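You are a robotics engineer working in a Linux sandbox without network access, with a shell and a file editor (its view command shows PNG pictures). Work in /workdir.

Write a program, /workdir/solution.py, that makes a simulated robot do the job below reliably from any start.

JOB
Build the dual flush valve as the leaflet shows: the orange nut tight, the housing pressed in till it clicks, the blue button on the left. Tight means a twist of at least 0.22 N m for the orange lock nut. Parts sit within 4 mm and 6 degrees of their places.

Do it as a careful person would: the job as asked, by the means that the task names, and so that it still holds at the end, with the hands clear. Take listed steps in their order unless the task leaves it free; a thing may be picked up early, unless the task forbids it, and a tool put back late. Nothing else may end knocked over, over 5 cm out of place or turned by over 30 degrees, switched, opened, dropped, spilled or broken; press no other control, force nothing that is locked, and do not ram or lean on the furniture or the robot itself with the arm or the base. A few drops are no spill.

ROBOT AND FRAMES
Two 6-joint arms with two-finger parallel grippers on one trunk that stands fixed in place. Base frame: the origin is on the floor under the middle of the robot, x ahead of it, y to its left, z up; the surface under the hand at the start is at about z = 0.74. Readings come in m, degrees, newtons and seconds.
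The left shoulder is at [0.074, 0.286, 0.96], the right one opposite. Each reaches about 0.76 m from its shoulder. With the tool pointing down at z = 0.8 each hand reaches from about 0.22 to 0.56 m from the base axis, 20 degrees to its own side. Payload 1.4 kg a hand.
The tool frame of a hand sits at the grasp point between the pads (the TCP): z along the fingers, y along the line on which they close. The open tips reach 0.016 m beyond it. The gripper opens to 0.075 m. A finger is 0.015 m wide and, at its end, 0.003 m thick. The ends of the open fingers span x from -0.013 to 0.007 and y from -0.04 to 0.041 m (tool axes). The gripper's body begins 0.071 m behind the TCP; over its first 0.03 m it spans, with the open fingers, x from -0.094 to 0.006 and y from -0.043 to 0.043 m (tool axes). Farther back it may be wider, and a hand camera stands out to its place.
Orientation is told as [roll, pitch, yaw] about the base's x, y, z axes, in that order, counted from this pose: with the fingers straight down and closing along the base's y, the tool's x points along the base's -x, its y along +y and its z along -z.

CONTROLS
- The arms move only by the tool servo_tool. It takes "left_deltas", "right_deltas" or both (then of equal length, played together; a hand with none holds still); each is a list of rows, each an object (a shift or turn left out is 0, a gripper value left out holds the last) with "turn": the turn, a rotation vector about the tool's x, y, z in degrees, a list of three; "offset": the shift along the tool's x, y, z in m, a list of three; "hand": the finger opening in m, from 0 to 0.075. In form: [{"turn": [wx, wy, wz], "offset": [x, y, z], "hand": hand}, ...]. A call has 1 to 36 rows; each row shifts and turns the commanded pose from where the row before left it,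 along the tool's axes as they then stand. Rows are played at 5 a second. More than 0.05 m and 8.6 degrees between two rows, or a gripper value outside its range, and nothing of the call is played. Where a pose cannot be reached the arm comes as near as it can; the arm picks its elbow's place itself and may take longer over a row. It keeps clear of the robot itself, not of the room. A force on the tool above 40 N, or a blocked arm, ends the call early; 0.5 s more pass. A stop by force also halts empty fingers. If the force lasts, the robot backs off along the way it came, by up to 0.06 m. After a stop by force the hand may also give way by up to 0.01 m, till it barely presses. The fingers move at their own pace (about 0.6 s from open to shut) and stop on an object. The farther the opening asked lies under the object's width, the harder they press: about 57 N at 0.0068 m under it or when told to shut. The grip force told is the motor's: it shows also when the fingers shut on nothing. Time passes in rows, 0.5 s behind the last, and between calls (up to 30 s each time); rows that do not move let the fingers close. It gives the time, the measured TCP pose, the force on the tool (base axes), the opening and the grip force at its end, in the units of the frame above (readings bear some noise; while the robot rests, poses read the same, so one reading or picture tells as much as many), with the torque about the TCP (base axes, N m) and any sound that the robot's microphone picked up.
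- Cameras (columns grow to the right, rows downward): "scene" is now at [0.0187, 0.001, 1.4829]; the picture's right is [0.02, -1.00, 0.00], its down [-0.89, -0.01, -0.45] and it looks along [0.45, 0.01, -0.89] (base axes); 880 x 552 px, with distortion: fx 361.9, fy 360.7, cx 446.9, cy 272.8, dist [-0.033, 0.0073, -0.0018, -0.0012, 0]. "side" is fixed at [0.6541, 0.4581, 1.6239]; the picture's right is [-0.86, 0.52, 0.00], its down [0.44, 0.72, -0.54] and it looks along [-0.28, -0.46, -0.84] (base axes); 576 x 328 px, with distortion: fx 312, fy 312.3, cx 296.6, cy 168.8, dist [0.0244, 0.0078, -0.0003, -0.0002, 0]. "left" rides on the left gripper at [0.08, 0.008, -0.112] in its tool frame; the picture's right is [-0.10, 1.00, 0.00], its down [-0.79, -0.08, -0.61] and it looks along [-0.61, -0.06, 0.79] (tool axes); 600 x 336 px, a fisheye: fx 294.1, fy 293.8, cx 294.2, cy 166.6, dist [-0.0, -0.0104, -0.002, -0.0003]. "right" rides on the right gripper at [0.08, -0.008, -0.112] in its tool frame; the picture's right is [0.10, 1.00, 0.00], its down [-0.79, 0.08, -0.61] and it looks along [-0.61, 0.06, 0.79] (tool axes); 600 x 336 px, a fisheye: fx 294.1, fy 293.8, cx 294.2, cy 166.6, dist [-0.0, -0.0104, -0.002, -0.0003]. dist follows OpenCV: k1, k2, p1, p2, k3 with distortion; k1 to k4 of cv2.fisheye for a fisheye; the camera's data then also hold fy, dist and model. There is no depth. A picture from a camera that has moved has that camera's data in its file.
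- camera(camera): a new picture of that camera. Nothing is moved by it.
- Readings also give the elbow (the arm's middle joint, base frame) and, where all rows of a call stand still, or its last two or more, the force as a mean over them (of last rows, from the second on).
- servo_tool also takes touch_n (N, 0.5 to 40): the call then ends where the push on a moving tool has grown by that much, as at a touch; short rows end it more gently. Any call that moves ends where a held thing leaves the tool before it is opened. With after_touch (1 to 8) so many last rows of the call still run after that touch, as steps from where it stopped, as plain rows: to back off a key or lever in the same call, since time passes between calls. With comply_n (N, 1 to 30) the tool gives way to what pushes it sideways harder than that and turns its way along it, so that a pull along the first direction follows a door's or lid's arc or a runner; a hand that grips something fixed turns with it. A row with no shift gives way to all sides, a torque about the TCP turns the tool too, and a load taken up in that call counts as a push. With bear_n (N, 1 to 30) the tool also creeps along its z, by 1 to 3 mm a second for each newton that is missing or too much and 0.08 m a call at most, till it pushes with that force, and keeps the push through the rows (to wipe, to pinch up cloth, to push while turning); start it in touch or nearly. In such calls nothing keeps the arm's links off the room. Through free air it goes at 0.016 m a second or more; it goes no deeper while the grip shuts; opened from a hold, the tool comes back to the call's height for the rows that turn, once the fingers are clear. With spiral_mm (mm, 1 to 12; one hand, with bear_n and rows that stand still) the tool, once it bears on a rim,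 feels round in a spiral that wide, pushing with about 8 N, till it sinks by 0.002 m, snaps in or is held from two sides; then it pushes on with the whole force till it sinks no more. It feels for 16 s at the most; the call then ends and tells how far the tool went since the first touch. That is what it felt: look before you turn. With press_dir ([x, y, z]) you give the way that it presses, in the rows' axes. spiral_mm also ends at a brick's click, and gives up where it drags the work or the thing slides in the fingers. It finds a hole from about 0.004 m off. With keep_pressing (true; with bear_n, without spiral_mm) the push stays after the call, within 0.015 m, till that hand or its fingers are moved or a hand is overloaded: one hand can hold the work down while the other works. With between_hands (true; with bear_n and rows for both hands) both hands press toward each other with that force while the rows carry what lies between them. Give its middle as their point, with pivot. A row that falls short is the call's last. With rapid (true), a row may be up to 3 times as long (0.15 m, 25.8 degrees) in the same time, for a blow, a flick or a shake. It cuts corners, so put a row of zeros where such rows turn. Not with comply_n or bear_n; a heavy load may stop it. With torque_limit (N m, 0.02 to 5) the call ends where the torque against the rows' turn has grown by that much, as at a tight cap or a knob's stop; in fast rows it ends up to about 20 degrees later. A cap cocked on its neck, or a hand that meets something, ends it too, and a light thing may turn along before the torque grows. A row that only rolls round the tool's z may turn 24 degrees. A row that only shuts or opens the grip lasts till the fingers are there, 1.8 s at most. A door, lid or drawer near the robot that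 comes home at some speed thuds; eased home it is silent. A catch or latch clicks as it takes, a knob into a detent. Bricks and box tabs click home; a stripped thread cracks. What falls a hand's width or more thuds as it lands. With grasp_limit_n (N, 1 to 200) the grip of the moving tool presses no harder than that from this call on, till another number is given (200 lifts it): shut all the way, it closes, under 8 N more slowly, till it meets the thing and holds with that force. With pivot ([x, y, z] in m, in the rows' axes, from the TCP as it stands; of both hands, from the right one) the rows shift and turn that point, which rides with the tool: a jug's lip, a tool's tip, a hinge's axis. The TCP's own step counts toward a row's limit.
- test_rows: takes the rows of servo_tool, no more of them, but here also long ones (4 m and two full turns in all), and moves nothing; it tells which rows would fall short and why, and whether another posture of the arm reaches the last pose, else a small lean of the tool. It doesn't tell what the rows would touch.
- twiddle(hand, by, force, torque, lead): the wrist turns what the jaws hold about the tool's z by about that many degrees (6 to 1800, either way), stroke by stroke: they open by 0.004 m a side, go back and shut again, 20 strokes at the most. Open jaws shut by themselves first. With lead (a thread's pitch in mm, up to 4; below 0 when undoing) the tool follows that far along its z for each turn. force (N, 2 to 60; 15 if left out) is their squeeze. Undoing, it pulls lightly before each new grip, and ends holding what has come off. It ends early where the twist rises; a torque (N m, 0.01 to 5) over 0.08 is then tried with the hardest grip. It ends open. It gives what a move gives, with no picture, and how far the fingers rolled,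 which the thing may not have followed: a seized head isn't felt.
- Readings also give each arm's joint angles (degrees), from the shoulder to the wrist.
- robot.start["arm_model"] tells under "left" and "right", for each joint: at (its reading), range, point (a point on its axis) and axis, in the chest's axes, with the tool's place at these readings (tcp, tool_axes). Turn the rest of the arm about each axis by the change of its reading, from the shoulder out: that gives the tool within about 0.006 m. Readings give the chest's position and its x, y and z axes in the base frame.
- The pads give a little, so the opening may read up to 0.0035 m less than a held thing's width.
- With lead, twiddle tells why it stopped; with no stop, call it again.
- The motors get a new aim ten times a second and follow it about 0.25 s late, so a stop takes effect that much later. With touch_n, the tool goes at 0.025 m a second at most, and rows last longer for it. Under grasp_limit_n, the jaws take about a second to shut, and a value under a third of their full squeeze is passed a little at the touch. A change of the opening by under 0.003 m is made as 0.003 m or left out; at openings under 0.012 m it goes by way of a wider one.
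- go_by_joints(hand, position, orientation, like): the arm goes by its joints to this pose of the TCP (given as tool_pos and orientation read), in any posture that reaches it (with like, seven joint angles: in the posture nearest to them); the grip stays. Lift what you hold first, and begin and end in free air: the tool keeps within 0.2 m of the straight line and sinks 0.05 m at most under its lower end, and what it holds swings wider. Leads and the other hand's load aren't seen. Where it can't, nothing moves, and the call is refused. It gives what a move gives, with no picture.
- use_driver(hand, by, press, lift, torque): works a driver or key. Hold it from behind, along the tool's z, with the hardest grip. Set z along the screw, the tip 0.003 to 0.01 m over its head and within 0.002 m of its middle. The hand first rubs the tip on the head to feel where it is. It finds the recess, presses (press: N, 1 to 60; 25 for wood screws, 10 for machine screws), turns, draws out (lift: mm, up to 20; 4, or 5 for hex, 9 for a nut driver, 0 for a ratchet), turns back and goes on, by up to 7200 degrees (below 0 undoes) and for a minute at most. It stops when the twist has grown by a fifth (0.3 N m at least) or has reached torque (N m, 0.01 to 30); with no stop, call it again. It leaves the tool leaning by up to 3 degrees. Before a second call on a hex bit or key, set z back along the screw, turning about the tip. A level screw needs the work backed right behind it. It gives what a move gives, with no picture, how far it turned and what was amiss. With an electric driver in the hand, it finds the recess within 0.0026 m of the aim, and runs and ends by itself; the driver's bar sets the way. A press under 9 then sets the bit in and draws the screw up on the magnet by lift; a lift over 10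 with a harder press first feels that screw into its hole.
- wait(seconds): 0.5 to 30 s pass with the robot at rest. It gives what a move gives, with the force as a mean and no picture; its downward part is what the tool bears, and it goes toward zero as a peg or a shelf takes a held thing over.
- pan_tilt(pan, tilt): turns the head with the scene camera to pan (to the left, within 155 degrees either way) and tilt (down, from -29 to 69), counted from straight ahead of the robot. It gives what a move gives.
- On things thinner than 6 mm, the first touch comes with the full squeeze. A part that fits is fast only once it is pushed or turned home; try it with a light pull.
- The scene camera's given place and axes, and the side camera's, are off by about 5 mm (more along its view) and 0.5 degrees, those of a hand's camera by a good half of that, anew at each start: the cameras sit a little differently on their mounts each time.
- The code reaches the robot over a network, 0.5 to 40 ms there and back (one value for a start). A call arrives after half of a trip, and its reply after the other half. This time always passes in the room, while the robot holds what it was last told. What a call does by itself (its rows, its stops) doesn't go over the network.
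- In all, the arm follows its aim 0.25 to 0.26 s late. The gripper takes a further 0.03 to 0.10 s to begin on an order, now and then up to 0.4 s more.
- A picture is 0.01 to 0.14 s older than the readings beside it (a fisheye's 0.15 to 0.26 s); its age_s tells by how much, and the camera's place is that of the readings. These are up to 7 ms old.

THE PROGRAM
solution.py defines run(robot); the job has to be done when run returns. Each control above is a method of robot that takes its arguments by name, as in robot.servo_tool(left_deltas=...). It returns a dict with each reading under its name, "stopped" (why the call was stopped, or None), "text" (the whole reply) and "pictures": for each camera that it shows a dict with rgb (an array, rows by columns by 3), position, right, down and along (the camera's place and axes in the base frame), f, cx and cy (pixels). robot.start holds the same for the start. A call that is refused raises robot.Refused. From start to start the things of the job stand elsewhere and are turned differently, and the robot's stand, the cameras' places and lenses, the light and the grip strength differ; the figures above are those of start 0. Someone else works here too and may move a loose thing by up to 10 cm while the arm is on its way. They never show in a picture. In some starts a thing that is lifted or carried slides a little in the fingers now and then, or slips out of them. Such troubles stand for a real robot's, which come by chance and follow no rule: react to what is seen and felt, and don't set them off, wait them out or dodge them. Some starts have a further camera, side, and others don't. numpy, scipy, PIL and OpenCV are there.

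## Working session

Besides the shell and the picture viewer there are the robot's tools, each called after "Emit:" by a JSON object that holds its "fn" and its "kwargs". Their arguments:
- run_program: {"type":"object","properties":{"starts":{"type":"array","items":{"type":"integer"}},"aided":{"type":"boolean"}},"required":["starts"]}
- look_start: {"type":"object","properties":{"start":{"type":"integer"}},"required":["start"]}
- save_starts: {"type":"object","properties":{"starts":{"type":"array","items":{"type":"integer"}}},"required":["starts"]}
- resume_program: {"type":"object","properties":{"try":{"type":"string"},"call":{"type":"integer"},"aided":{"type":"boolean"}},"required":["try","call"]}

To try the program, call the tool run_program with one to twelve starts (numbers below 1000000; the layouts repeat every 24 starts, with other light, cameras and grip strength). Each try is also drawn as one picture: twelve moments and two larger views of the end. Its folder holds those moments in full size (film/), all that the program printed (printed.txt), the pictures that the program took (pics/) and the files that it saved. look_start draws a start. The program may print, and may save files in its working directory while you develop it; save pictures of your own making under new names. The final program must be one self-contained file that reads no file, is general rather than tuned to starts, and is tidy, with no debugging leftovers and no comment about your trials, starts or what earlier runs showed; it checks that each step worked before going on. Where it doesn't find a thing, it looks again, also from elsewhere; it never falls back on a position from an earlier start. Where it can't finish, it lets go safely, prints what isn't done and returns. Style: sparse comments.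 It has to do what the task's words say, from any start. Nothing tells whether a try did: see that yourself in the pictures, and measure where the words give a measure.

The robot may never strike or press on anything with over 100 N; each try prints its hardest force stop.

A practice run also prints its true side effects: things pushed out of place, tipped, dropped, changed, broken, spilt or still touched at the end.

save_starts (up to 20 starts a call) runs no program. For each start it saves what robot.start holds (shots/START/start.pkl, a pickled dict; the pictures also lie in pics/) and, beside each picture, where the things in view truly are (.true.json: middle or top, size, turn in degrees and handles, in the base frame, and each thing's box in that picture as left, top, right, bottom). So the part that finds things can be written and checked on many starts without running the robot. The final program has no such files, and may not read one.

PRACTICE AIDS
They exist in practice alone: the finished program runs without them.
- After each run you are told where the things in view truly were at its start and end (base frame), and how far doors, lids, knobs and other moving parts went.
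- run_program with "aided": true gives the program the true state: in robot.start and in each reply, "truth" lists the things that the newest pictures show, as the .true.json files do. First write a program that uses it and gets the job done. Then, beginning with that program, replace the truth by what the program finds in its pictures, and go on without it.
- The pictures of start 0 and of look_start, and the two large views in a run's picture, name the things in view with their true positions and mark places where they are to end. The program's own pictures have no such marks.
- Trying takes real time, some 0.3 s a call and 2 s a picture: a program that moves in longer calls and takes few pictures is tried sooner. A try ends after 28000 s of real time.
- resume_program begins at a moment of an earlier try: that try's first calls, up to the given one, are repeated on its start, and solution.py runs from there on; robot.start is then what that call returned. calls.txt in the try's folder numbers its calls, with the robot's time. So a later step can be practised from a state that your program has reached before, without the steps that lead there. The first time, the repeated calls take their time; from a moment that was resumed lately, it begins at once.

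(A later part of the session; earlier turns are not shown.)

```bash
cd /workdir; cat src/a_geom.py src/d_arm.py
```

```text
"""Builds the dual flush valve, guided by edge models fitted to the hand cameras' pictures."""
from contextlib import suppress
from functools import lru_cache
from itertools import islice, product

import cv2
import numpy as np
from scipy import ndimage
from scipy.linalg import block_diag
from scipy.spatial.distance import cdist
from scipy.spatial.transform import Rotation

MM = 1e-3
DEG = np.pi / 180
UP = np.array([0.0, 0.0, 1.0])
HANDS = ("left", "right")
SIDE = {"left": 1, "right": -1}
HERE = np.eye(4)
DOWN = np.diag([-1.0, 1.0, -1.0])
TABLE_Z, BOARD_Z = 0.740, 0.749


class Trouble(Exception):
    """A step that did not work out."""


class Misfit(Trouble):
    """A part that has to be gripped anew."""


# ---------------------------------------------------------------- poses

def unit(v):
    return v / np.maximum(np.linalg.norm(v, axis=-1, keepdims=True), 1e-12)


def rot(v):
    return cv2.Rodrigues(np.array(v, float))[0]


def rotvec(r):
    return Rotation.from_matrix(r).as_rotvec()


def pose(p=(0, 0, 0), r=None):
    t = np.eye(4)
    t[:3, 3] = p
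    if r is not None:
        t[:3, :3] = r
    return t


def upright(p, yaw=0.0):
    return pose(p, rot(UP * yaw))


def raised(t, height):
    return pose(UP * height) @ t


def inv(t):
    return pose(-t[:3, :3].T @ t[:3, 3], t[:3, :3].T)


def apply(t, points):
    return np.asarray(points) @ t[:3, :3].T + t[:3, 3]


def nudge(t, d):
    """The pose t shifted by d[:3] and turned about its origin by d[3:], in the parent's axes."""
    return pose(t[:3, 3] + d[:3], rot(d[3:]) @ t[:3, :3])


def gap(a, b):
    """The nudge that takes b to a."""
    return np.r_[a[:3, 3] - b[:3, 3], rotvec(a[:3, :3] @ b[:3, :3].T)]


def yaw_of(t):
    return np.arctan2(t[1, 0] - t[0, 1], t[0, 0] + t[1, 1])


def lean_of(t):
    return np.arccos(np.clip(t[2, 2], -1, 1))


def wrap(angle, period=2 * np.pi):
    return (angle + period / 2) % period - period / 2


def heading(azimuth):
    return np.array([np.cos(azimuth), np.sin(azimuth), 0.0])


def attitude(azimuth, tilt):
    """Tool axes for fingers that point down, leaning by tilt toward azimuth."""
    return rot(UP * azimuth) @ rot((0, -tilt, 0)) @ DOWN


# ---------------------------------------------------------------- arm

def linkage(hand, q):
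    """The tool's pose, and a point on each joint's axis with its direction."""
    s = SIDE[hand]
    steps = ((0.06, 0.3 * s, 0.96), (0.02, 0, 0), (0, 0, 0.264), (-0.06, 0, 0.245), (0, 0, 0.074), (0, 0, 0))
    axes = np.array([[0, 0, -s], [0, 1, 0], [0, 1, 0], [0, 1, 0], [-s, 0, 0], [0, 1, 0]], float)
    p, r, points, dirs = np.zeros(3), np.eye(3), [], []
    for step, axis, angle in zip(steps, axes, q):
        p = p + r @ step
        points.append(p)
        dirs.append(r @ axis)
        r = r @ rot(axis * angle)
    t = pose(p + r @ (0.044, -0.1663 * s, 0), r @ np.array([[1, 0, 0], [0, 0, -s], [0, s, 0]]))
    return t, np.array(points), np.array(dirs)


def forward(hand, q):
    return linkage(hand, q)[0]


def inverse(hand, t):
    s, upper, fore = SIDE[hand], 0.264, np.hypot(0.06, 0.245)
    x, z = t[:3, 0], t[:3, 2]
    wrist = t[:3, 3] - 0.044 * x - 0.1663 * z - (0.06, 0.3 * s, 0.96)
    azimuth = np.arctan2(wrist[1], wrist[0])
    out, across = heading(azimuth), heading(azimuth + np.pi / 2)
    link = unit(z - across * (z @ across))
    knuckle = wrist - 0.074 * link
    radius, height = knuckle @ out - 0.02, knuckle[2]
    c = (radius ** 2 + height ** 2 - upper ** 2 - fore ** 2) / (2 * upper * fore)
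    if abs(c) > 1:
        return None
    bend = np.arccos(c)
    q2 = np.arctan2(radius, height) - np.arctan2(fore * np.sin(bend), upper + fore * c)
    q3 = bend + np.arctan2(0.06, 0.245)
    q4 = np.arctan2(link @ out, link[2]) % (2 * np.pi) - q2 - q3
    u = out * link[2] - UP * (link @ out)
    return np.array([-s * azimuth, q2, q3, q4, np.arctan2(z @ link, -s * (z @ across)),
                     s * np.arctan2(t[:3, 1] @ u, x @ u)])


# ---------------------------------------------------------------- soft arms

LIMITS = np.radians([[-148, 173], [-88, 118], [14, 175], [-88, 88], [2, 178], [-118, 118]])
SPARE = np.radians([3, 3, 11, 3, 3, 3])
STIFFNESS = np.array([80.0, 80.0, 80.0, 10.0, 10.0, 10.0])
LAG = np.radians([0.25, 1.0, 0.65, 0.6, 0.6, 0.6])
SCATTER = np.radians([0.05, 0.18, 0.3, 0.12, 0.07, 0.08])
OPEN = 0.075
LINKS = 18

# An arm's error state: joint offsets, sag, nudges of its base and of its tool, and play in the joints.
ERRORS = 27
OFFSET, SAG, BASE, TIP, PLAY = slice(0, 6), slice(6, 9), slice(9, 15), slice(15, 21), slice(21, ERRORS)
PLAY_SPREAD = np.radians([0.15, 0.15, 0.15, 0.25, 0.25, 0.25])
ARM_SPREAD = np.r_[np.radians([0.7, 0.7, 0.8, 2.5, 2.2, 2.2, 1.5, 1.5, 1.5]),
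                   np.repeat([2 * MM, 0.5 * DEG, 1 * MM, 0.3 * DEG], 3), PLAY_SPREAD]
TRIMMED_AT = np.radians([0, 15, 90, 75, 90, 0])


def pose_read(reply, hand):
    turn = Rotation.from_euler("xyz", reply[hand + "_orientation"], degrees=True).as_matrix()
    return pose(reply[hand + "_tool_pos"], turn @ DOWN)


def row_between(a, b):
    step = inv(a) @ b
    return {"offset": step[:3, 3].round(4).tolist(), "turn": np.degrees(rotvec(step[:3, :3])).round(2).tolist()}


class Arm:
    """Keeps the commanded joint angles, and a model of where the tool truly is at given readings."""

    def __init__(self, robot, hand, error):
        self.robot, self.hand, self.error = robot, hand, error
        self.other = self.parent = self.held = None
        self.read(robot.start)
        self.aim = self.q_seen = self.q
        self.lags, self.bias, self.heard = np.array([LAG, LAG]), np.zeros(6), ""
        self.ordered = pose_read(robot.start, hand)
        self.opening = OPEN
        self.told_mount = inv(pose_read(robot.start, hand)) @ Picture(robot.start["pictures"][hand]).told
        self.mount = self.told_mount

    def read(self, reply):
        self.q = inverse(self.hand, pose_read(reply, self.hand))
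        if self.q is None:
            self.q = np.radians(np.delete(reply[self.hand + "_joint angles"], 2))
        self.width = reply[self.hand + "_grip_width"]
        self.force = np.array(reply[self.hand + "_contact_force"])
        self.torque = np.array(reply[self.hand + "_wrist_torque"])

    def bend(self, q, error):
        pitch = np.cumsum(q[1:4])
        reach = np.array([0.264 * np.sin(pitch[0]), 0.252 * np.sin(pitch[1] - 0.24), 0.15 * np.sin(pitch[2])])
        sag = np.r_[0, error[SAG] * np.cumsum(reach[::-1])[::-1], 0, 0]
        return error[OFFSET] + sag + error[PLAY]

    def prior(self):
        """The errors' covariance. In one posture the offsets hardly move the tool from where it is read."""
        root = np.diag(ARM_SPREAD)
        bends = np.array([self.bend(TRIMMED_AT, error) for error in root[:BASE.start]])
        root[BASE][:3, :BASE.start] = -self.jacobian(np.zeros(3), TRIMMED_AT)[:3] @ bends.T
        return root @ root.T

    def base(self):
        shoulder = pose((0.06, 0.3 * SIDE[self.hand], 0.96))
        return nudge(shoulder, self.error[BASE]) @ inv(shoulder)

    def true(self, q):
        return self.base() @ forward(self.hand, q + self.bend(q, self.error)) @ nudge(HERE, self.error[TIP])

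    def solve(self, tool, spare=1.0):
        """The readings at which the tool is truly at this pose with some travel to spare, or None."""
        links = inverse(self.hand, inv(self.base()) @ tool @ inv(nudge(HERE, self.error[TIP])))
        if links is None:
            return None
        q = links - self.bend(links - self.bend(links, self.error), self.error)
        return q if np.all((q > LIMITS[:, 0] + spare * SPARE) & (q < LIMITS[:, 1] - spare * SPARE)) else None

    def headroom(self, tool, height):
        """How much of this height the tool can rise from that pose."""
        return next((h for h in np.arange(height, 0, -5 * MM) if self.solve(raised(tool, h)) is not None), 0)

    @property
    def pose(self):
        return self.true(self.q)

    def jacobian(self, point, q=None):
        tool, points, axes = linkage(self.hand, self.q if q is None else q)
        return np.hstack([np.cross(axes, apply(tool, point) - points), axes]).T

    def balls(self, q, width):
        """Rows of centre and radius that outline the gripper and the arm."""
        gripper = gripper_balls(round(width / MM))
        _, joints, axes = linkage(self.hand, q + self.bend(q, self.error))
        links = [np.linspace(joints[i], joints[i + 1], n) for i, n in ((1, 7), (2, 7), (3, 3))]
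        links = apply(self.base(), np.vstack(links + [joints[4] + 0.04 * SIDE[self.hand] * axes[4]]))
        return np.vstack([np.c_[apply(self.true(q), gripper[:, :3]), gripper[:, 3]], np.c_[links, [0.055] * LINKS]])

    def command(self, aims, rest=3, **options):
        aims = [np.clip(q, LIMITS[:, 0] + 0.3 * DEG, LIMITS[:, 1] - 0.3 * DEG) for q in aims]
        rows, last = [], self.aim
        for aim in aims:
            step = gap(forward(self.hand, aim), forward(self.hand, last))
            n = int(max(np.linalg.norm(step[:3]) / 0.04, np.linalg.norm(step[3:]) / (7 * DEG))) + 1
            for q in np.linspace(last, aim, n + 1)[1:]:
                rows.append(row_between(self.ordered, forward(self.hand, q)))
                self.ordered = self.ordered @ pose(rows[-1]["offset"], rot(np.radians(rows[-1]["turn"])))
            last = aim
        rows += [{}] * rest
        rows[0] = {**rows[0], "hand": self.opening}
        for i in range(0, len(rows), 36):
            try:
                reply = self.robot.servo_tool(**{self.hand + "_deltas": rows[i:i + 36]}, **options)
            except self.robot.Refused as refusal:
                self.reset()
                raise Trouble(str(refusal)) from refusal
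            self.read(reply)
            self.other.read(reply)
            self.heard += reply["text"]
            if reply["stopped"] or "out of reach" in reply["text"] or "leant on" in reply["text"]:
                self.reset()
                raise Trouble("the %s arm was held up: %s" % (self.hand, reply["stopped"] or "no room"))
        self.aim = last
        return reply

    def reset(self):
        """Makes the present pose the commanded one."""
        self.aim, self.ordered, self.bias = self.q, forward(self.hand, self.q), np.zeros(6)
        angles = Rotation.from_matrix(self.ordered[:3, :3] @ DOWN).as_euler("xyz", degrees=True)
        try:
            self.read(self.robot.go_by_joints(hand=self.hand, position=self.ordered[:3, 3].tolist(), orientation=angles.tolist(),
                                              like=np.insert(np.degrees(self.q), 2, 0).tolist()))
        except self.robot.Refused as refusal:
            print("The %s arm keeps its last command: %s" % (self.hand, refusal))

    def lag(self, way):
        return np.where(way < 0, -self.lags[0], self.lags[1])

    def learn(self, moved):
        """Notes how far the joints that moved through free air trail their aims."""
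        lead = self.aim - self.q
        for way, lags in zip((-1, 1), self.lags):
            seen = np.clip(way * lead, 0.5 * LAG, 2 * LAG)
            lags += 0.4 * (way * moved > 0.2 * DEG) * (seen - lags)

    def follow(self, path, rest=4, bias=None, **options):
        """Goes through these readings, aiming ahead of each joint by its friction and, to press, by bias."""
        lead, last, aims = np.clip(self.aim - self.bias - self.q, -1.5 * LAG, 1.5 * LAG), self.q, []
        moved, pressing = np.zeros(6), bias is not None
        biases = np.linspace(self.bias, bias if pressing else np.zeros(6), len(path) + 1)[1:]
        for q, self.bias in zip(path, biases):
            moves = np.abs(q - last) > 0.15 * DEG
            lead = np.where(moves, self.lag(q - last), lead)
            moved = np.where(moves, q - last + moved * (moved * (q - last) > 0), moved)
            last = np.where(moves, q, last)
            aims.append(q + lead + self.bias)
        reply = self.command(aims, rest, **options)
        if not pressing:
            self.learn(moved * (np.abs(moved) > 0.8 * DEG))
        return reply

    def glide(self, goal, frame, step=10 * MM, push=None, **options):
        """Takes a frame that rides on the tool straight to goal, pressing down there with push newtons."""
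        start = self.pose @ frame
        way = gap(goal, start)
        rows = int(max(np.linalg.norm(way[:3]) / step, np.linalg.norm(way[3:]) / (6 * DEG))) + 2
        path = [self.solve(nudge(start, way * share) @ inv(frame), 0) for share in np.linspace(0, 1, rows + 1)[1:]]
        if any(q is None for q in path):
            raise Trouble("the way is out of reach")
        bias = None if push is None else -push * self.jacobian(frame[:3, 3], path[-1])[2] / STIFFNESS
        return self.follow(path, bias=bias, **options)

    def rise(self, height):
        height = self.headroom(self.pose, height)
        if height:
            self.glide(raised(self.pose, height), HERE)

    def relax(self):
        self.bias = np.zeros(6)
        self.command(np.linspace(self.aim, self.q, 4)[1:])

    def trim(self, goal, frame, weights):
        """One small step that brings the frame riding on the tool nearer to goal, by as few joints as will do."""
        miss = weights @ gap(goal, self.pose @ frame)
        slopes = weights @ self.jacobian(frame[:3, 3])
        before, lead, best = self.q, self.aim - self.q, (np.inf, None)
        for code in range(1, 64):
            use = (code >> np.arange(6) & 1) > 0
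            step = np.zeros(6)
            part = slopes[:, use]
            step[use] = np.linalg.solve(part.T @ part + np.eye(use.sum()) / (3 * DEG) ** 2, part.T @ miss)
            slack = np.clip(1 - lead / self.lag(step), 0, 1)
            noise = use * SCATTER * (1 + 0.5 * slack) * np.linalg.norm(slopes, axis=0)
            best = min(best, (np.sum((miss - slopes @ step) ** 2) + np.sum(noise ** 2), code, step))
        step = best[2]
        lag = self.lag(step)
        self.command([np.where(step != 0, self.q + step + lag * np.maximum(lead / lag + 0.05, 0.9), self.aim)])
        self.learn(self.q - before)

    def settle(self, goal, frame, weights, tries=6):
        for _ in range(tries):
            if self.miss(goal, frame, weights) < 1:
                return
            self.trim(goal, frame, weights)

    def miss(self, goal, frame, weights):
        miss = weights @ gap(goal, self.pose @ frame)
        return max(np.hypot(*miss[:2]), abs(miss[2]), np.hypot(*miss[3:5]), abs(miss[5]))

    def set_fingers(self, opening, rest=6, **options):
        self.opening = float(np.clip(opening, 0, OPEN))
        return self.command([self.aim], rest, **options)


def within(sideways, height, lean, yaw):
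    """Weights for misses of a pose, from what is allowed in mm and degrees."""
    return np.diag(1 / np.array([sideways * MM, sideways * MM, height * MM, lean * DEG, lean * DEG, yaw * DEG]))
```

```bash
cd /workdir; cat src/e_scene.py src/g_plan.py
```

```text
# ---------------------------------------------------------------- what is known of the scene

def spread(centre, sizes, origin):
    """Nudges of a frame at origin that shift and turn it about the pose centre by these mm and degrees."""
    r = centre[:3, :3]
    swing = np.cross(r.T, origin - centre[:3, 3]).T
    return np.block([[r, swing], [np.zeros((3, 3)), r]]) * (np.array(sizes) * np.repeat([MM, DEG], 3))


class Fixture:
    def __init__(self, shape, state):
        self.shape, self.state, self.parent = shape, state, None

    @property
    def pose(self):
        return upright((self.state[0], self.state[1], BOARD_Z), self.state[2])


ROUND = 24


class Part:
    """A part rides on its parent: the board, the outlet, another part or an arm. Measures are given in mm and N.

    seat: its place in the outlet's frame; gates: its heights there when it meets a guide; grips: rows of height,
    width and the azimuths from which the fingers may come; play: how far it may miss its guides; sway: how far it
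    may shift and lean once seated; drop: how far over its seat it is let go; snug: whether it is a push fit.
    """

    def __init__(self, name, shape, tint, symmetry, seat, gates, grips, guides=(),
                 play=0.8, sway=(0.4, 0.7), drop=0, squeeze=18, snug=False):
        self.name, self.shape, self.tint, self.symmetry = name, shape, tint, symmetry
        self.seat, self.gates, self.drop = pose(np.array(seat) * MM), np.atleast_1d(gates) * MM, drop * MM
        self.entry, self.bottom, self.height = self.gates[0], self.seat[2, 3], shape.skin[:, 2].max()
        self.grips, self.guides, self.play, self.sway, self.squeeze, self.snug = grips, guides, play, sway, squeeze, snug
        self.parent = self.local = None
        self.pressed = False

    @property
    def pose(self):
        return self.parent.pose @ self.local

    @property
    def level(self):
        """How high its foot is over the board."""
        return self.pose[2, 3] - BOARD_Z

    def attach(self, parent, world):
        self.parent, self.local = parent, inv(parent.pose) @ world

    def follow(self, fit):
        self.local = inv(fit.poses.get(self.parent, self.parent.pose)) @ fit.poses[self]


def valve_parts():
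    """The parts in the leaflet's order."""
    around, across, square = range(0, 360, 15), (90, 270), (0, 90, 180, 270)
    seal = Part("red seal", seal_shape(), "red", ROUND, (0, 0, 30.8), 70, [(15, 24, around)], squeeze=5, snug=True)
    tube = Part("overflow tube", tube_shape(), "grey", ROUND, (0, 0, 45.8), 70, [(g, 20, around) for g in (55, 68)],
                squeeze=30, snug=True)
    green = Part("green float", float_shape(20), "green", ROUND, (0, 0, 51.5), 125.8, [(14, 35, around)], [tube])
    blue = Part("blue float", float_shape(30), "blue", ROUND, (0, 0, 71.5), 125.8, [(18, 35, around)], [tube])
    cage = Part("cage", cage_shape(), "pale", ROUND, (0, 0, 35.5), 101.5, [(75, 43, around)], [blue], 0.7)
    nut = Part("orange nut", nut_shape(), "orange", ROUND, (0, 0, 35.5), 102.5, [(19, 57.4, around)], [cage], 0.6)
    legs = [Part(name, leg_shape(), "pale", ROUND, (0, y, 19), 34.8, [(g, 12, around) for g in (85, 110)], (), 0.8, (0.1, 1))
            for name, y in (("left leg", SOCKET_Y), ("right leg", -SOCKET_Y))]
    bridge = Part("bridge", bridge_shape(), "pale", 2, (0, 0, 141), 155, [(g, 32, across) for g in (9, 12)], legs,
                  0.55, (1.5, 0.7), squeeze=25)
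    housing = Part("button housing", housing_shape(), "pale", 2, (0, 0, 144), 152, [(20, 34, across), (20, 60, (0, 180))],
                   [bridge], 0.55, (1.5, 0.7), squeeze=45, snug=True)
    buttons = [Part(tint + " button", button_shape(dot), tint, 4, (0, y, 130), (156, 142), [(47, 22.4, square)], [housing],
                    0.6, drop=8) for tint, dot, y in (("blue", 6.5, 13.8), ("green", 3.5, -13.8))]
    return [seal, tube, green, blue, cage, nut, *legs, bridge, housing, *buttons]


SOUND = 0.42


class Scene:
    """One Kalman filter over both arms' errors and the places of board and outlet."""

    def __init__(self, robot):
        self.robot = robot
        self.state = np.r_[np.zeros(2 * ERRORS), 0.46, 0.03, 0, 0.46, 0.03, 0]
        self.arms = [Arm(robot, hand, self.state[ERRORS * i:][:ERRORS]) for i, hand in enumerate(HANDS)]
        self.arms[0].other, self.arms[1].other = self.arms[::-1]
        self.cov = block_diag(*(arm.prior() for arm in self.arms), np.zeros((6, 6)))
        self.board, self.outlet = Fixture(board_shape(), self.state[-6:-3]), Fixture(outlet_shape(), self.state[-3:])
        self.anchors = self.arms + [self.board, self.outlet]
        self.parts, self.blind = valve_parts(), True
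        self.loosen((60, 2), (1, 0.3))

    def loosen(self, together, apart, play=0):
        """Allows for board and outlet having moved by these mm and degrees, and for more play in the joints."""
        for sizes, who in ((together, [[1, 1], [1, 1]]), (apart, [[0, 0], [0, 1]])):
            self.cov[-6:, -6:] += np.kron(who, np.diag([sizes[0] * MM, sizes[0] * MM, sizes[1] * DEG]) ** 2)
        for i in range(2):
            self.cov[ERRORS * i:, ERRORS * i:][PLAY, PLAY] += np.diag(play * PLAY_SPREAD) ** 2

    def shoot(self, arm):
        picture = Picture(self.robot.camera(camera=arm.hand)["pictures"][arm.hand])
        picture.arm, picture.width, picture.mount = arm, arm.width, arm.mount
        q = inverse(arm.hand, picture.told @ inv(arm.told_mount))
        arm.q = arm.q if q is None else q
        picture.camera = inv(self.board.pose) @ arm.pose @ arm.mount
        return picture

    def age(self):
        """Forgets the play of the joints as far as they have moved."""
        keep, fresh = np.ones(len(self.state)), np.zeros(len(self.state))
        for i, arm in enumerate(self.arms):
            share = np.exp(-np.abs(arm.q - arm.q_seen) / (12 * DEG) - 0.02)
            keep[ERRORS * i:][PLAY], fresh[ERRORS * i:][PLAY] = share, (1 - share ** 2) * PLAY_SPREAD ** 2
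            arm.q_seen = arm.q
        self.state *= keep
        self.cov = self.cov * np.outer(keep, keep) + np.diag(fresh)
        self.loosen((0.05, 0.02), (0.05, 0.03))

    def _nudges(self, change):
        """How a change of the state would nudge the anchors."""
        before, kept = [a.pose for a in self.anchors], self.state.copy()
        self.state += change
        after = [a.pose for a in self.anchors]
        self.state[:] = kept
        return np.concatenate([gap(a, b) for a, b in zip(after, before)])

    def screens(self, things, place):
        out = [(thing, thing.shape, place(thing), 1 * MM) for thing in things]
        return out + [(arm, gripper_solid(round(arm.width / MM)), place(arm), 1.5 * MM) for arm in self.arms]

    def fit(self, pictures, free=None, tries=60):
        """Fits board, outlet and the free parts, each with its spread, to new pictures. Nothing is taken over yet."""
        free = free or {}
        values, vectors = np.linalg.eigh(self.cov)
        root = vectors * np.sqrt(np.maximum(values, 0))
        u, s, vt = np.linalg.svd(np.array([self._nudges(1e-3 * c) for c in root.T]).T / 1e-3, full_matrices=False)
        things = self.anchors + list(free)
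        known = [self.board, self.outlet] + [part for part in self.parts if part.parent]
        start = {thing: thing.pose for thing in self.anchors}

        def world(thing, x):
            base = start[thing] if thing in start else world(thing.parent, x) @ thing.local
            return nudge(base, x[6 * things.index(thing):][:6]) if thing in things else base

        terms = []
        for picture in pictures:
            def place(thing, arm=picture.arm):
                return lambda x: inv(world(arm, x) @ arm.mount) @ world(thing, x)
            screens = self.screens(known, place)
            for thing in things[2:]:
                others = [screen[1:] for screen in screens if screen[0] is not thing]
                terms.append(Term(picture, thing.shape, place(thing), others, thing=thing))
        fit = Fit(terms, block_diag((u * s)[:, :18], *free.values()), tries)
        fit.gain, fit.poses = root @ vt[:18].T, {thing: world(thing, fit.x) for thing in things}
        return fit

    def accept(self, fit):
        self.state += fit.gain @ fit.z[:18]
        self.cov -= fit.gain @ (np.eye(18) - np.linalg.inv(fit.info)[:18, :18]) @ fit.gain.T
        for thing in fit.poses:
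            if thing.parent:
                thing.follow(fit)
        for term in fit.terms:
            term.picture.camera = inv(fit.poses[self.board]) @ fit.poses[term.picture.arm] @ term.picture.arm.mount

    def fit_mount(self, arm, pictures):
        """Finds how the camera sits from pictures of the fingers."""
        terms = [Term(picture, finger_edges(picture.width), lambda x: inv(nudge(arm.told_mount, x))) for picture in pictures]
        fit = Fit(terms, np.repeat([3 * MM, 0.3 * DEG], 3))
        arm.mount = nudge(arm.told_mount, fit.x)
        return fit.support > 0.5

    def mouth(self, part):
        """The part's pose as it meets its guides, where these stand now."""
        if not part.guides:
            return self.outlet.pose @ pose((*part.seat[:2, 3], part.entry))
        tops = np.array([apply(guide.pose, guide.height * UP) for guide in part.guides])
        yaw = yaw_of(self.outlet.pose)
        if len(tops) == 2:
            yaw = np.arctan2(tops[1, 0] - tops[0, 0], tops[0, 1] - tops[1, 1])
        elif part.symmetry != ROUND:
            yaw += wrap(yaw_of(part.guides[0].pose) - yaw, np.pi)
        return upright((*tops.mean(0)[:2], BOARD_Z + part.entry), yaw) @ pose((*part.seat[:2, 3], 0))

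    def course(self, part, level):
        """Where the part belongs at this height on its way from its guides' mouth to its seat."""
        place = raised(self.mouth(part), level - part.entry)
        share = 0 if part.drop else np.clip((part.entry - level) / min(40 * MM, part.entry - part.bottom), 0, 1)
        return nudge(place, share * gap(self.outlet.pose @ part.seat, place) * (1, 1, 0, 0, 0, 1))

    def threaded(self, part):
        """Whether the part is on its guides."""
        off = gap(part.pose, self.course(part, part.level))
        return part.bottom - 8 * MM < part.level < part.entry - 1.5 * MM and np.hypot(*off[:2]) < 14 * MM and lean_of(part.pose) < 14 * DEG

    def misplaced(self, part):
        """How far the part's foot or top is from its seat."""
        seat = self.course(part, part.bottom)
        off = (part.pose - seat) @ np.array([[0, 0, 0, 1], [0, 0, min(part.height, 80 * MM), 1]]).T
        return max(np.hypot(*off[:2]).max(), abs(off[2, 0]))

    def agreement(self, fit, picture):
        """How well the picture shows board and outlet where the fit has laid them; 1 if it shows little of them."""
        things = (self.board, self.outlet)
        return fit.backing(*things, picture=picture) if fit.count(*things, picture=picture) > 60 else 1.0

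    def mend(self, picture, agreement):
        """Searches more widely in a picture that does not agree with the scene."""
        kept = self.cov.copy()
        self.loosen((3, 1), (2, 2), 3)
        fit = self.fit([picture], tries=400)
        if max(agreement + 0.07, 0.33) < self.agreement(fit, picture) < 1:
            self.accept(fit)
            return True
        self.cov = kept.copy()
        self.loosen((10, 1), (50, 12))
        if agreement < 0.3 and self.sight(picture):
            return True
        self.cov = kept
        return False

    def sight(self, picture):
        """Finds the outlet by its yellow strip."""
        arm, kept, best = picture.arm, (self.state.copy(), self.cov.copy()), (0.0, None)
        ends = (STRIP + [[0, 30, 0], [0, -30, 0]]) * MM

        def expected(change):
            self.state += change
            pixels = picture.project(apply(inv(arm.pose @ arm.mount) @ self.outlet.pose, ends)).ravel()
            self.state -= change
            return pixels

        for pixels in strip_ends(picture, arm.pose @ arm.mount):
            for _ in range(4):
                here = expected(0)
                slopes = np.array([expected(step) - here for step in 1e-5 * np.eye(len(self.state))]).T / 1e-5
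                gain = self.cov @ slopes.T @ np.linalg.inv(slopes @ self.cov @ slopes.T + 9 * np.eye(4))
                self.state[:] = kept[0] + gain @ (pixels.ravel() - here + slopes @ (self.state - kept[0]))
            self.cov -= gain @ slopes @ self.cov
            fit = self.fit([picture], tries=200)
            if fit.count(self.outlet) > 120 and fit.backing(self.outlet) > max(best[0], 0.4):
                self.accept(fit)
                best = fit.backing(self.outlet), (self.state.copy(), self.cov.copy(), picture.camera)
            self.state[:], self.cov = kept[0], kept[1].copy()
        if best[1]:
            self.state[:], self.cov, picture.camera = best[1]
        return best[1] is not None


def strip_ends(picture, camera):
    """For each yellow patch of about the strip's size, the pixels of its left and right end."""
    red, green, blue = np.moveaxis(picture.rgb, 2, 0)
    yellow = (np.minimum(red, green) - blue) / (np.maximum(red, green) + 20)
    raised = yellow - cv2.morphologyEx(yellow, cv2.MORPH_OPEN, np.ones((25, 25), np.uint8))
    labels, count = ndimage.label((raised > 0.2) & (green > 0.65 * red) & (red > 0.8 * green))
    for label in 1 + np.flatnonzero(np.bincount(labels.ravel())[1:] > 40):
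        pixels = np.argwhere(labels == label)[:, ::-1]
        rays = picture.rays(pixels) @ camera[:3, :3].T
        spots = camera[:3, 3] + rays * ((BOARD_Z + STRIP[2] * MM - camera[2, 3]) / np.minimum(rays[:, 2:], -0.1))
        middle = spots.mean(0)
        sizes, axes = np.linalg.eigh(np.cov(spots[:, :2].T))
        width, length = np.sqrt(12 * np.abs(sizes))
        if 0.04 < length < 0.08 and 0.005 < width < 0.018 and middle[0] < 0.62:
            half = np.r_[axes[:, 1], 0] * np.sign(axes[1, 1]) * length / 2
            yield picture.project(apply(inv(camera), [middle + half, middle - half]))
# ---------------------------------------------------------------- free space

ROOM = Shape().box(1500, 1500, 600, TABLE_Z / MM).box(300, 600, 600, 870, (-145, 0)).tube(40, 800, 1500, 0, (0, 0))
SHOULDERS = Shape().tube(70, 860, 1010, 0, (60, 300)).tube(70, 860, 1010, 0, (60, -300))
LEAFLET = Shape().box(4, 330, 0, 330)
UNSEEN = Shape().box(220, 500, 0, 140)
RAISE = np.array([0, -1.0, 0, 1.0, 0, 0])
TRAVEL_GAP = 22 * MM


class Space:
    """The obstacles that one arm has to mind, as they stand now."""

    def __init__(self, scene, arm, other=True, moved=None):
        self.arm = arm
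        places = {part: part.pose for part in scene.parts if part.parent and part.parent not in scene.arms}
        places.update(moved or {})
        self.solids = [(thing.shape, thing.pose) for thing in (scene.board, scene.outlet)]
        self.solids += [(part.shape, place) for part, place in places.items() if place is not None]
        self.solids += [(ROOM, np.eye(4)), (LEAFLET, scene.board.pose @ pose((0.145, 0, -0.009), rot((0, 32 * DEG, 0))))]
        if scene.blind:
            self.solids.append((UNSEEN, scene.board.pose))
        self.solids = [(shape, inv(place), apply(place, shape.middle)) for shape, place in self.solids]
        self.rival = self.outline(arm.other, arm.other.q, arm.other.width) if other else None

    @staticmethod
    def outline(arm, q, width):
        balls = arm.balls(q, width)
        if arm.held:
            skin = apply(arm.true(q) @ arm.held.local, arm.held.shape.skin)
            balls = np.vstack([np.c_[skin, np.zeros(len(skin))], balls])
        return balls

    def clearance(self, q, width, loaded=True, enough=30 * MM):
        balls = self.outline(self.arm, q, width) if loaded else self.arm.balls(q, width)
        points, radii = balls[:, :3], balls[:, 3]
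        least = min(enough, (SHOULDERS.distance(points[:-LINKS]) - radii[:-LINKS]).min())
        for shape, back, middle in self.solids:
            near = np.linalg.norm(points - middle, axis=1) - radii < shape.radius + least
            if near.any():
                least = min(least, (shape.distance(apply(back, points[near])) - radii[near]).min())
        if self.rival is not None:
            apart = cdist(points[::-2], self.rival[::-2, :3]) - radii[::-2, None] - self.rival[::-2, 3]
            least = min(least, apart.min() - 25 * MM)
        return least

    def climbs(self, q):
        """Lists of readings that lead up from q, the shortest first."""
        tool = self.arm.true(q)
        top = self.arm.solve(raised(tool, self.arm.headroom(tool, 70 * MM)), 0)
        ways = [[q, q + angle * RAISE] for angle in np.radians([0, 6, 14, 24, 34])]
        return ways + [[q, top, top + angle * RAISE] for angle in np.radians([0, 10, 24]) if top is not None]

    def route(self, goal, margin=TRAVEL_GAP):
        """A path of readings to goal that rises as far as it takes to keep clear, or None."""
        arm = self.arm
        ends = [(arm.true(q)[:2, 3], self.clearance(q, arm.width)) for q in (arm.q, goal)]
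        pairs = product(enumerate(self.climbs(arm.q)), enumerate(self.climbs(goal)))
        for (_, up), (_, down) in sorted(pairs, key=lambda pair: pair[0][0] + pair[1][0]):
            corners = np.clip(up + down[::-1], *(LIMITS.T + [[2 * DEG], [-2 * DEG]]))
            path = np.vstack([between(p, q) for p, q in zip(corners, corners[1:])])
            for q in path[np.argsort(np.arange(len(path)) % 5, kind="stable")]:
                here = arm.true(q)[:2, 3]
                need = min(margin, *(free + 0.2 * np.linalg.norm(here - end) - 3 * MM for end, free in ends))
                if self.clearance(q, arm.width) < need:
                    break
            else:
                return path
        return None


def between(a, b):
    """Readings from a to b, one for each row, that start and end gently."""
    size = np.max(np.abs(b - a) / np.radians([4, 3.5, 4, 6, 7, 10]))
    share = np.linspace(0, 1, int(1.4 * size + 2.5) if size > 0.02 else 1)[1:, None]
    return a + (b - a) * (0.4 * share + 0.3 * (1 - np.cos(np.pi * share)))


def awkward(q):
    """How far a posture is from a comfortable one."""
    slack = np.minimum(q - LIMITS[:, 0], LIMITS[:, 1] - q) / np.radians([20, 20, 35, 14, 35, 25])
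    return 3 * np.sum(np.maximum(1 - slack, 0) ** 2) + 0.25 * (q[4] - np.pi / 2) ** 2 + 0.15 * q[5] ** 2


def viewpoint(space, target, distances, slopes, cost, ray=20 * DEG):
    """Readings that put target in the camera's clear view; cost(eye, azimuth) ranks them."""
    arm, options = space.arm, []
    for distance, slope, azimuth in product(distances, np.radians(slopes), np.radians(np.arange(-150, 151, 15))):
        eye = target - distance * (heading(azimuth) * np.sin(slope) - UP * np.cos(slope))
        turn = attitude(azimuth, slope - ray)
        q = arm.solve(pose(eye - turn @ arm.mount[:3, 3], turn), 2)
        if q is not None:
            options.append((awkward(q) + cost(eye, azimuth), q))
    for _, q in sorted(options, key=lambda option: option[0]):
        if space.clearance(q, OPEN) > TRAVEL_GAP:
            yield q


# ---------------------------------------------------------------- grasps

CONTACT = pose(np.array([-1, 0, 10]) * MM)
TAKE_GAP, GIVE_GAP = 14 * MM, 7 * MM
HOVER = 35 * MM
TILTS = np.radians([-30, -15, 0, 10, 20, 30, 40, 50, 60, 75])


def fits(space, tool, width, opening, lift, spare=1.6):
    """A cost for holding something of this width with the tool there, or None if there is no room."""
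    arm = space.arm
    q, above, over = (arm.solve(raised(tool, height), spare) for height in (0, 10 * MM, lift))
    if q is None or above is None or over is None:
        return None
    near = min(space.clearance(q, w, False, 3 * MM) for w in (width, opening))
    if near < (spare - 1.2) * 2 * MM:
        return None
    room = space.clearance(above, opening, False, 10 * MM)
    return None if room < 1.5 * spare * MM else 3 * (1 - room / (10 * MM)) ** 2 + (1 - near / (3 * MM)) ** 2


def ranked(arm, tools):
    """Cost and pose of the tool poses that the arm reaches, the most comfortable first."""
    postures = [(arm.solve(tool, 0.5), tool) for tool in tools]
    return sorted(((awkward(q), tool) for q, tool in postures if q is not None), key=lambda option: option[0])


def best_fit(space, options, *sizes):
    best = (np.inf, None)
    for cost, tool in options:
        if cost < best[0]:
            extra = fits(space, tool, *sizes)
            if extra is not None and cost + extra < best[0]:
                best = (cost + extra, tool)
    return best


def spins(part, place):
    return [place @ upright((0, 0, 0), 2 * np.pi * k / part.symmetry) for k in range(part.symmetry)]


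def plan_grasp(scene, part, goals, lift, spare=1.6):
    """Arm, tool pose and width of the best grasp with which the part can also be set down at a goal, or None."""
    plans, top = [], apply(part.pose, part.shape.skin)[:, 2].max()
    rolls = np.radians([0, -5, 5] if spare < 1.5 and part.symmetry != ROUND else [0])
    for arm in scene.arms:
        space = Space(scene, arm, False, {part: None})
        for (height, width, azimuths), tilt, roll in product(part.grips, TILTS, rolls):
            point = UP * (height + 0.5 * width * abs(roll)) * MM
            holds = [pose(point, rot(heading(a) * roll) @ attitude(a, tilt)) @ inv(CONTACT) for a in np.radians(azimuths)]
            for group in [holds] if part.symmetry in (ROUND, 4) else [[hold] for hold in holds]:
                takes = ranked(arm, [part.pose @ hold for hold in group])
                gives = takes and ranked(arm, [spin @ group[0] for goal in goals for spin in spins(part, goal)])
                if gives:
                    base = 0.5 * (tilt - 15 * DEG) ** 2 + 25 * abs(roll)
                    plans.append((base + takes[0][0] + gives[0][0], base, space, takes, gives, width * MM))
    best = (np.inf, None)
    for least, base, space, takes, gives, width in sorted(plans, key=lambda plan: plan[0]):
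        if least < best[0]:
            over = max(50 * MM, top - takes[0][1][2, 3] + 35 * MM)
            take, tool = best_fit(space, takes, width, min(width + TAKE_GAP, OPEN), over, spare)
            cost = base + take + (best_fit(space, gives, width, width + GIVE_GAP, lift, spare)[0] if take < best[0] else 0)
            if cost < best[0]:
                best = (cost, (space.arm, tool, width))
    return best[1]


def plan_setting(scene, part, spare=1.6):
    """The best grasp with which the part can be taken from where it is to its seat, or None."""
    goal = raised(scene.outlet.pose @ part.seat, part.drop)
    return plan_grasp(scene, part, [goal], part.entry - part.bottom - part.drop + HOVER, spare)


def plan_hold(space, part, place, lift):
    """The best tool pose that puts the held part at this place, turned as its symmetry allows, or None."""
    arm = space.arm
    options = ranked(arm, [spin @ inv(part.local) for spin in spins(part, place)])
    return best_fit(space, options, arm.width, min(arm.width + GIVE_GAP, OPEN), lift, 0.6)[1]


def free_spots(scene, part):
    """Points on the board with room for the part, those before the outlet first."""
    spots = apply(scene.board.pose, np.array(list(product(range(-130, 71, 40), range(-320, 321, 40), [0]))) * MM)
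    things = [scene.outlet] + [other for other in scene.parts if other.parent and other is not part]
    skins = [apply(thing.pose, thing.shape.skin) for thing in things] + [apply(scene.board.pose, np.c_[PEGS + HOLDERS, [0] * 4] * MM)]
    room = cdist(spots[:, :2], np.vstack(skins)[:, :2]).min(1)
    spots = spots[room > np.hypot(*part.shape.skin[:, :2].T).max() + 35 * MM]
    return sorted(spots, key=lambda spot: np.linalg.norm(spot[:2] - (0.36, scene.outlet.pose[1, 3] / 2)))


def berths(scene, part):
    """Upright places on the board from which the part can be taken to its seat."""
    kept = part.parent, part.local
    yaws = np.arange(0, 2 * np.pi / part.symmetry - 0.01, 30 * DEG)
    for spot, yaw in product(free_spots(scene, part)[:14], yaws):
        part.attach(scene.board, upright(spot, yaw))
        plan = plan_setting(scene, part, 2.0)
        part.parent, part.local = kept
        if plan:
            yield upright(spot, yaw)
```

```bash
cd /workdir; cat src/h_eyes.py src/c_shapes.py
```

```text
# ---------------------------------------------------------------- looking around

# Where each arm looks, from the outlet and toward its own side, and from which azimuth.
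SURVEY = (((0, 0), -45), ((-0.14, 0.22), 0), ((-0.02, 0.25), 15), ((0.1, 0.22), 0), ((-0.1, 0.36), 0), ((-0.02, 0.12), -75))
WIDER = (((-0.18, 0.04), -40), ((0.07, 0.06), -25), ((0.02, 0.42), 30), ((-0.12, 0.1), -100))
STANDING = [(0, 0, 0)]
FALLEN = [(0, 90, 0), (0, 180, 0), (90, 0, 0)]
SURE, FAINT = 0.3, 0.15


class Eyes:
    """Moves the arms through free space and keeps the scene up to date."""

    def __init__(self, robot):
        self.scene = Scene(robot)
        self.arms, self.parts = self.scene.arms, self.scene.parts
        self.lost, self.surveys = set(self.arms), 0

    def go(self, arm, tool):
        q = arm.solve(tool, 0.2)
        if q is None:
            raise Misfit("the %s arm does not reach" % arm.hand)
        self.park(arm.other)
        for margin in (TRAVEL_GAP, TRAVEL_GAP / 2):
            path = Space(self.scene, arm).route(q, margin)
            if path is not None:
                return arm.follow(path)
        raise Trouble("no free way for the %s arm" % arm.hand)

    def park(self, arm):
        home = arm.solve(pose((0.30, 0.36 * SIDE[arm.hand], 1.02), attitude(0, 45 * DEG)))
        path = Space(self.scene, arm).route(home) if np.abs(home - arm.q).max() > 5 * DEG else None
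        if path is not None:
            arm.follow(path)

    def calibrate(self):
        for arm in self.arms + self.arms:
            self.park(arm)
        for arm in self.arms:
            shots = []
            for opening in (0.04, OPEN):
                arm.set_fingers(opening)
                shots.append(self.scene.shoot(arm))
            self.scene.fit_mount(arm, shots)

    def shoot(self, arms):
        pictures = [self.scene.shoot(arm) for arm in arms]
        self.scene.age()
        for picture in pictures:
            if picture.arm in self.lost and self.scene.sight(picture):
                self.lost.remove(picture.arm)
        return [prepare(picture) for picture in pictures if picture.arm not in self.lost]

    def digest(self, pictures, free, doubted=()):
        """Takes in the pictures; gives those of the free parts that are not about where they were thought to be."""
        scene = self.scene
        fit = scene.fit(pictures, free)
        agreements = [scene.agreement(fit, picture) for picture in pictures]
        if any([scene.mend(*pair) for pair in zip(pictures, agreements) if pair[1] < SOUND]):
            fit = scene.fit(pictures, free)
        for part in free:
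            if trust(fit, part) < (0.55 if part in doubted else 0.27):
                wide = scene.fit(pictures, {part: 4 * free[part]}, 250)
                if trust(wide, part) > max(trust(fit, part) + 0.06, 0.22):
                    part.follow(wide)
                    fit = scene.fit(pictures, free)
        missing = [part for part in free if trust(fit, part) < FAINT]
        if missing:
            fit = scene.fit(pictures, {part: free[part] for part in free if part not in missing})
        scene.accept(fit)
        return missing

    def look(self, arms, free=None, doubted=()):
        return self.digest(self.shoot(arms), free or {}, doubted)

    def view(self, arm, target, azimuth):
        def cost(eye, way):
            return 4 * (way - azimuth) ** 2 + 3 * np.linalg.norm(eye - target) + 4 * abs(np.linalg.norm((eye - target)[:2]) - 0.2)

        arm.opening = OPEN
        space = Space(self.scene, arm)
        for q in islice(viewpoint(space, target, (0.36, 0.4), (15, 25, 35, 45), cost), 6):
            path = space.route(q)
            if path is not None:
                arm.follow(path)
                pictures = self.shoot([arm])
                if pictures:
                    self.digest(pictures, {})
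                return pictures
        return []

    def survey(self):
        """Pictures of the whole board, from other places each time."""
        pictures, turn = [], (0, 25, -25)[self.surveys % 3]
        self.scene.blind = True
        try:
            for arm in self.arms:
                side = SIDE[arm.hand]
                self.park(arm.other)
                for (x, y), azimuth in SURVEY + WIDER * (self.surveys > 0):
                    pictures += self.view(arm, apply(self.scene.board.pose, (x, y * side, 0)), (azimuth + turn) * side * DEG)
            self.park(self.arms[1])
        finally:
            self.scene.blind, self.surveys = False, self.surveys + 1
        if self.lost:
            raise Trouble("the outlet was not found")
        return pictures

    def known(self, but):
        """Shapes and places, in the board's frame, of the other things that stand somewhere."""
        back = inv(self.scene.board.pose)
        things = [self.scene.board, self.scene.outlet] + [p for p in self.parts if p.parent and p.parent not in self.arms]
        return [(thing.shape, back @ thing.pose) for thing in things if thing is not but]

    def identify(self, pictures, wanted):
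        """Checks the loose parts and looks for those whose place is not known; the wanted one may be on its guides."""
        scene = self.scene
        for part in self.parts:
            if part.parent is scene.board and refine(part, part.local, pictures, self.known(part))[0] < SURE:
                part.parent = None
        for part in sorted(self.parts, key=lambda part: (part.tint in ("pale", "grey"), -part.height)):
            if part.parent:
                continue
            known, found = self.known(part), (0.0, None)
            for at in HOLDERS if "leg" in part.name else ():
                place = pose(np.r_[at, 0] * MM)
                if found[0] < SURE and not overlaps(part.shape, place, known):
                    found = refine(part, place, pictures, known)
            for rests in (STANDING, FALLEN[:2 if part.symmetry == ROUND else 3]):
                if found[0] < SURE:
                    found = max(found, search(part, pictures, known, rests), key=lambda result: result[0])
            if found[0] > FAINT:
                part.parent, part.local = scene.board, level(part.shape, found[1])
            if part is wanted and found[0] < SURE:
                places = [scene.course(part, height) for height in np.arange(part.bottom, part.entry + 5 * MM, 6 * MM)]
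                score, place = max((refine(part, inv(scene.board.pose) @ place, pictures, known, False) for place in places),
                                   key=lambda result: result[0])
                if score > max(found[0], FAINT):
                    part.attach(scene.outlet, scene.board.pose @ place)

    def locate(self, parts, wanted=None):
        for _ in range(3):
            if not all(part.parent for part in parts):
                self.identify(self.survey(), wanted)


def level(shape, place):
    """The place made exactly upright and put on the ground, if it nearly is so."""
    if lean_of(place) > 5.5 * DEG:
        return place
    return upright((*place[:2, 3], ground(apply(place, shape.middle))), yaw_of(place))


def lying_spread(part):
    on_ground = lean_of(part.local) < 0.1 * DEG and part.level < 1 * MM
    sizes = (4, 4, 0.5, 0, 0, 4) if on_ground else (4, 4, 2, 3, 3, 3)
    return spread(upright(apply(part.pose, part.shape.middle)), sizes, part.pose[:3, 3])


def held_spread(part):
    return spread(part.parent.pose @ CONTACT, (2, 0.5, 2, 1.5, 4, 1.5), part.pose[:3, 3])


def seated_spread(part, height=0.1):
    shift, lean = part.sway
    return spread(part.pose, (shift, shift, height, lean, lean, 1), part.pose[:3, 3])
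# ---------------------------------------------------------------- gripper, fixtures and parts

FINGER_TIP = 16 * MM
FINGER_BACK = np.array([(6.6, 3.0, 15), (6.65, 3.7, 11), (6.7, 4.35, 7), (6.75, 5.8, -1), (6.8, 7.2, -10),
                        (6.9, 11.0, -20), (7.0, 14.8, -29), (7.05, 18.05, -37), (7.1, 21.3, -45), (7.2, 24.45, -53)])
FINGER_FACE = np.array([(-5.8, 0.1, 14), (-11.1, 0.1, 8), (-16.3, 0.1, 2), (-25.7, 0.7, -8), (-35.5, 1.4, -19),
                        (-44.7, 1.9, -30)])


def finger_edges(width):
    shape, w = Shape(), width / 2 / MM
    for s in (-1, 1):
        for path, out in ((FINGER_BACK, s), (FINGER_FACE, -s)):
            path = (path + (0, w, 0)) * (1, s, 1)
            for a, b in zip(path, path[1:]):
                shape.line(a, b, (0, out, 0), BRIGHT, 2.0)
        for k in (0.6, 0.7, 0.8):
            shape.line((6.6, s * (w + k), 16), (6.6, s * (w + k + 1.3), 16), (1, 0, 1), BRIGHT)
    return shape


@lru_cache(None)
def gripper_solid(millimetres):
    shape, w = Shape(), millimetres / 2
    for s in (-1, 1):
        common = [(1, 0, 0, 7), (0, -s, 0, -w), (-1, 0, 0.9, 18.4), (0, 0, 1, 16), (0, 0, -1, 75)]
        shape.hull(common + [(0, s, 0.165, w + 5.4)])
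        shape.hull(common + [(0, s, 0.4, w + 3), (0, s, 0, w + 27)])
    return shape.box(50, 64, -90, -63, (-42, 0)).tube(30, -200, -90, 0, (-44, 0))


@lru_cache(None)
def gripper_balls(millimetres):
    """Rows of centre and radius that outline the gripper, its camera and the wrist."""
    w, balls = millimetres / 2, []
    for z in (16, 13, 10, 6, 2, -3, -9, -16, -24, -32, -40, -48, -56):
        thick = np.interp(-z, -FINGER_BACK[:, 2], FINGER_BACK[:, 1])
        far = np.interp(-z, (-16, -2, 30, 48), (-4, -16.5, -46, -90))
        for k in np.linspace(0, 1, int((6.6 - far) / (5 if z > 0 else 10)) + 2):
            for y in (w, w + thick * (1 - 0.5 * k)):
                balls += [(6.6 + (far - 6.6) * k, s * y, z, 0.03 * (16 - z)) for s in (-1, 1)]
    span = max(w + 18, 42)
    balls += [(x, y, -74, 11) for x in np.linspace(-86, -2, 8) for y in np.linspace(-span, span, 9)]
    balls += [(x, 0, -120, 5) for x in range(0, 80, 10)] + [(86, y, -119, 18) for y in (-8, 8)]
    balls += [(-44, 0, z, 36) for z in (-110, -130, -150, -170)]
    return np.array(balls) * MM


SOCKET_Y = 45.0
PEGS = ((65, -115), (65, -165))
HOLDERS = ((65, -240), (65, -300))
MAT_X, MAT_HALF = -20.4, (147.1, 387.9)
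STRIP = np.array([-46.7, 0, 11.6])


def outlet_shape():
    s = Shape().rect(55, 75, 11.6, step=4).box(55, 75, 0, 11.6)
    s.rect(5.2, 30, STRIP[2], STRIP[:2], -unit(np.array([1, 0.8, -1.8])))
    s.rect(27, 56.1, 17.2, trim=3, step=3).box(27, 56.1, 11.6, 17.2)
    s.circle(25, 35.5).circle(19, 35.5).wall(25, 19, 35.5).tube(25, 17.2, 35.5, 19).tube(19, 17.2, 28)
    s.wall(6, 31.5, 67).circle(4.2, 70).tube(6, 20, 68.5)
    for at in ((0, SOCKET_Y), (0, -SOCKET_Y)):
        s.circle(10, 34.8, at).circle(6.2, 33.8, at, BRIGHT).wall(10, 19, 34.8, at).tube(10, 17.2, 34.8, 7.2, at)
    return s


def board_shape():
    s = Shape().rect(*MAT_HALF, 0, (MAT_X, 0), BRIGHT, 8).box(150, 390, -9, 0, (MAT_X, 0))
    for at in PEGS:
        s.circle(13, 25.6, at).circle(2.9, 25.6, at, BRIGHT).wall(13, 2, 25.6, at).tube(13, 0, 25.6, 2.9, at)
    for at in HOLDERS:
        s.circle(11.1, 13.7, at).wall(11.1, 1, 13.7, at).tube(11.1, 0, 13.7, 6.2, at)
    return s


def sleeve(shape, outer, z0, z1, bore):
    return shape.circle(outer, z0).circle(outer, z1).wall(outer, z0, z1).tube(outer, z0, z1, bore)


def seal_shape():
    s = sleeve(Shape(), 17.8, 0, 4.1, 6.5).filled_ring(15, 2).filled_ring(9.5, 12)
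    return s.circle(12, 14.8).wall(12, 4.1, 14.8).tube(12, 0, 14.8, 6.5).circle(6.5, 14.8).circle(6.5, 0)


def tube_shape():
    s = sleeve(Shape(), 14, 0, 5.7, 6.5).filled_ring(8, 10, 40, 70)
    return s.circle(10, 80).wall(10, 5.7, 80).tube(10, 0, 80, 6.5).circle(6.5, 80).circle(6.5, 0)


def float_shape(height):
    s = sleeve(Shape(), 17.5, 0, height, 11.3).filled_ring(14.5, 3, height - 3)
    return s.circle(11.3, height - 0.3).circle(11.3, 0.3)


def cage_shape():
    s = sleeve(sleeve(Shape(), 24.7, 0, 4, 18.5), 21.5, 73, 82, 18.5).filled_ring(21, 2, 78)
    return s.circle(18.5, 82).circle(18.5, 0).wall(21.5, 8, 73).tube(21.5, 4, 73, 18.5)


def nut_shape():
    s = sleeve(Shape(), 28.7, 0, 19, 25.3).filled_ring(26.5, 5, 16)
    return s.tube(28.7, 15, 19, 22).circle(22, 19).circle(25.3, 0)


def leg_shape():
    s = Shape().wall(6, 1, 125.3).circle(6, 125.3).circle(6, 0).tube(6, 0, 125.3).filled([0], [0], range(20, 125, 8))
    return s.wall(3.5, 125.3, 135).circle(3, 136).tube(3.2, 125.3, 136)


def bridge_shape():
    s = Shape().filled((-12, 12), range(-50, 51, 10), [6]).filled([0], (-32, 32), [6])
    for z in (0, 11):
        s.rect(15.5, 55.5, z, trim=3).rect(9.3, 21.4, z, hint=BRIGHT)
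        s.circle(3.9, z, (0, SOCKET_Y), BRIGHT).circle(3.9, z, (0, -SOCKET_Y), BRIGHT)
    return s.box(15.5, 55.5, 0, 11)


def housing_shape():
    s = Shape().rect(17, 30, 24, trim=2).rect(17, 30, 8, trim=2).box(17, 30, 8, 24).block(9, 21, 0, 8)
    s.filled((-14.5, 14.5), range(-28, 29, 7), [23])
    for y in (-13.8, 13.8):
        s.rect(12.2, 12.6, 24, (0, y), BRIGHT)
    return s


def button_shape(dot):
    s = Shape().block(11.2, 11.2, 26, 48).filled((-9, 9), (-9, 9), (28, 37, 46))
    return s.circle(dot, 48, hint=-BRIGHT).wall(2.5, 1, 26).tube(2.5, 0, 26)
```

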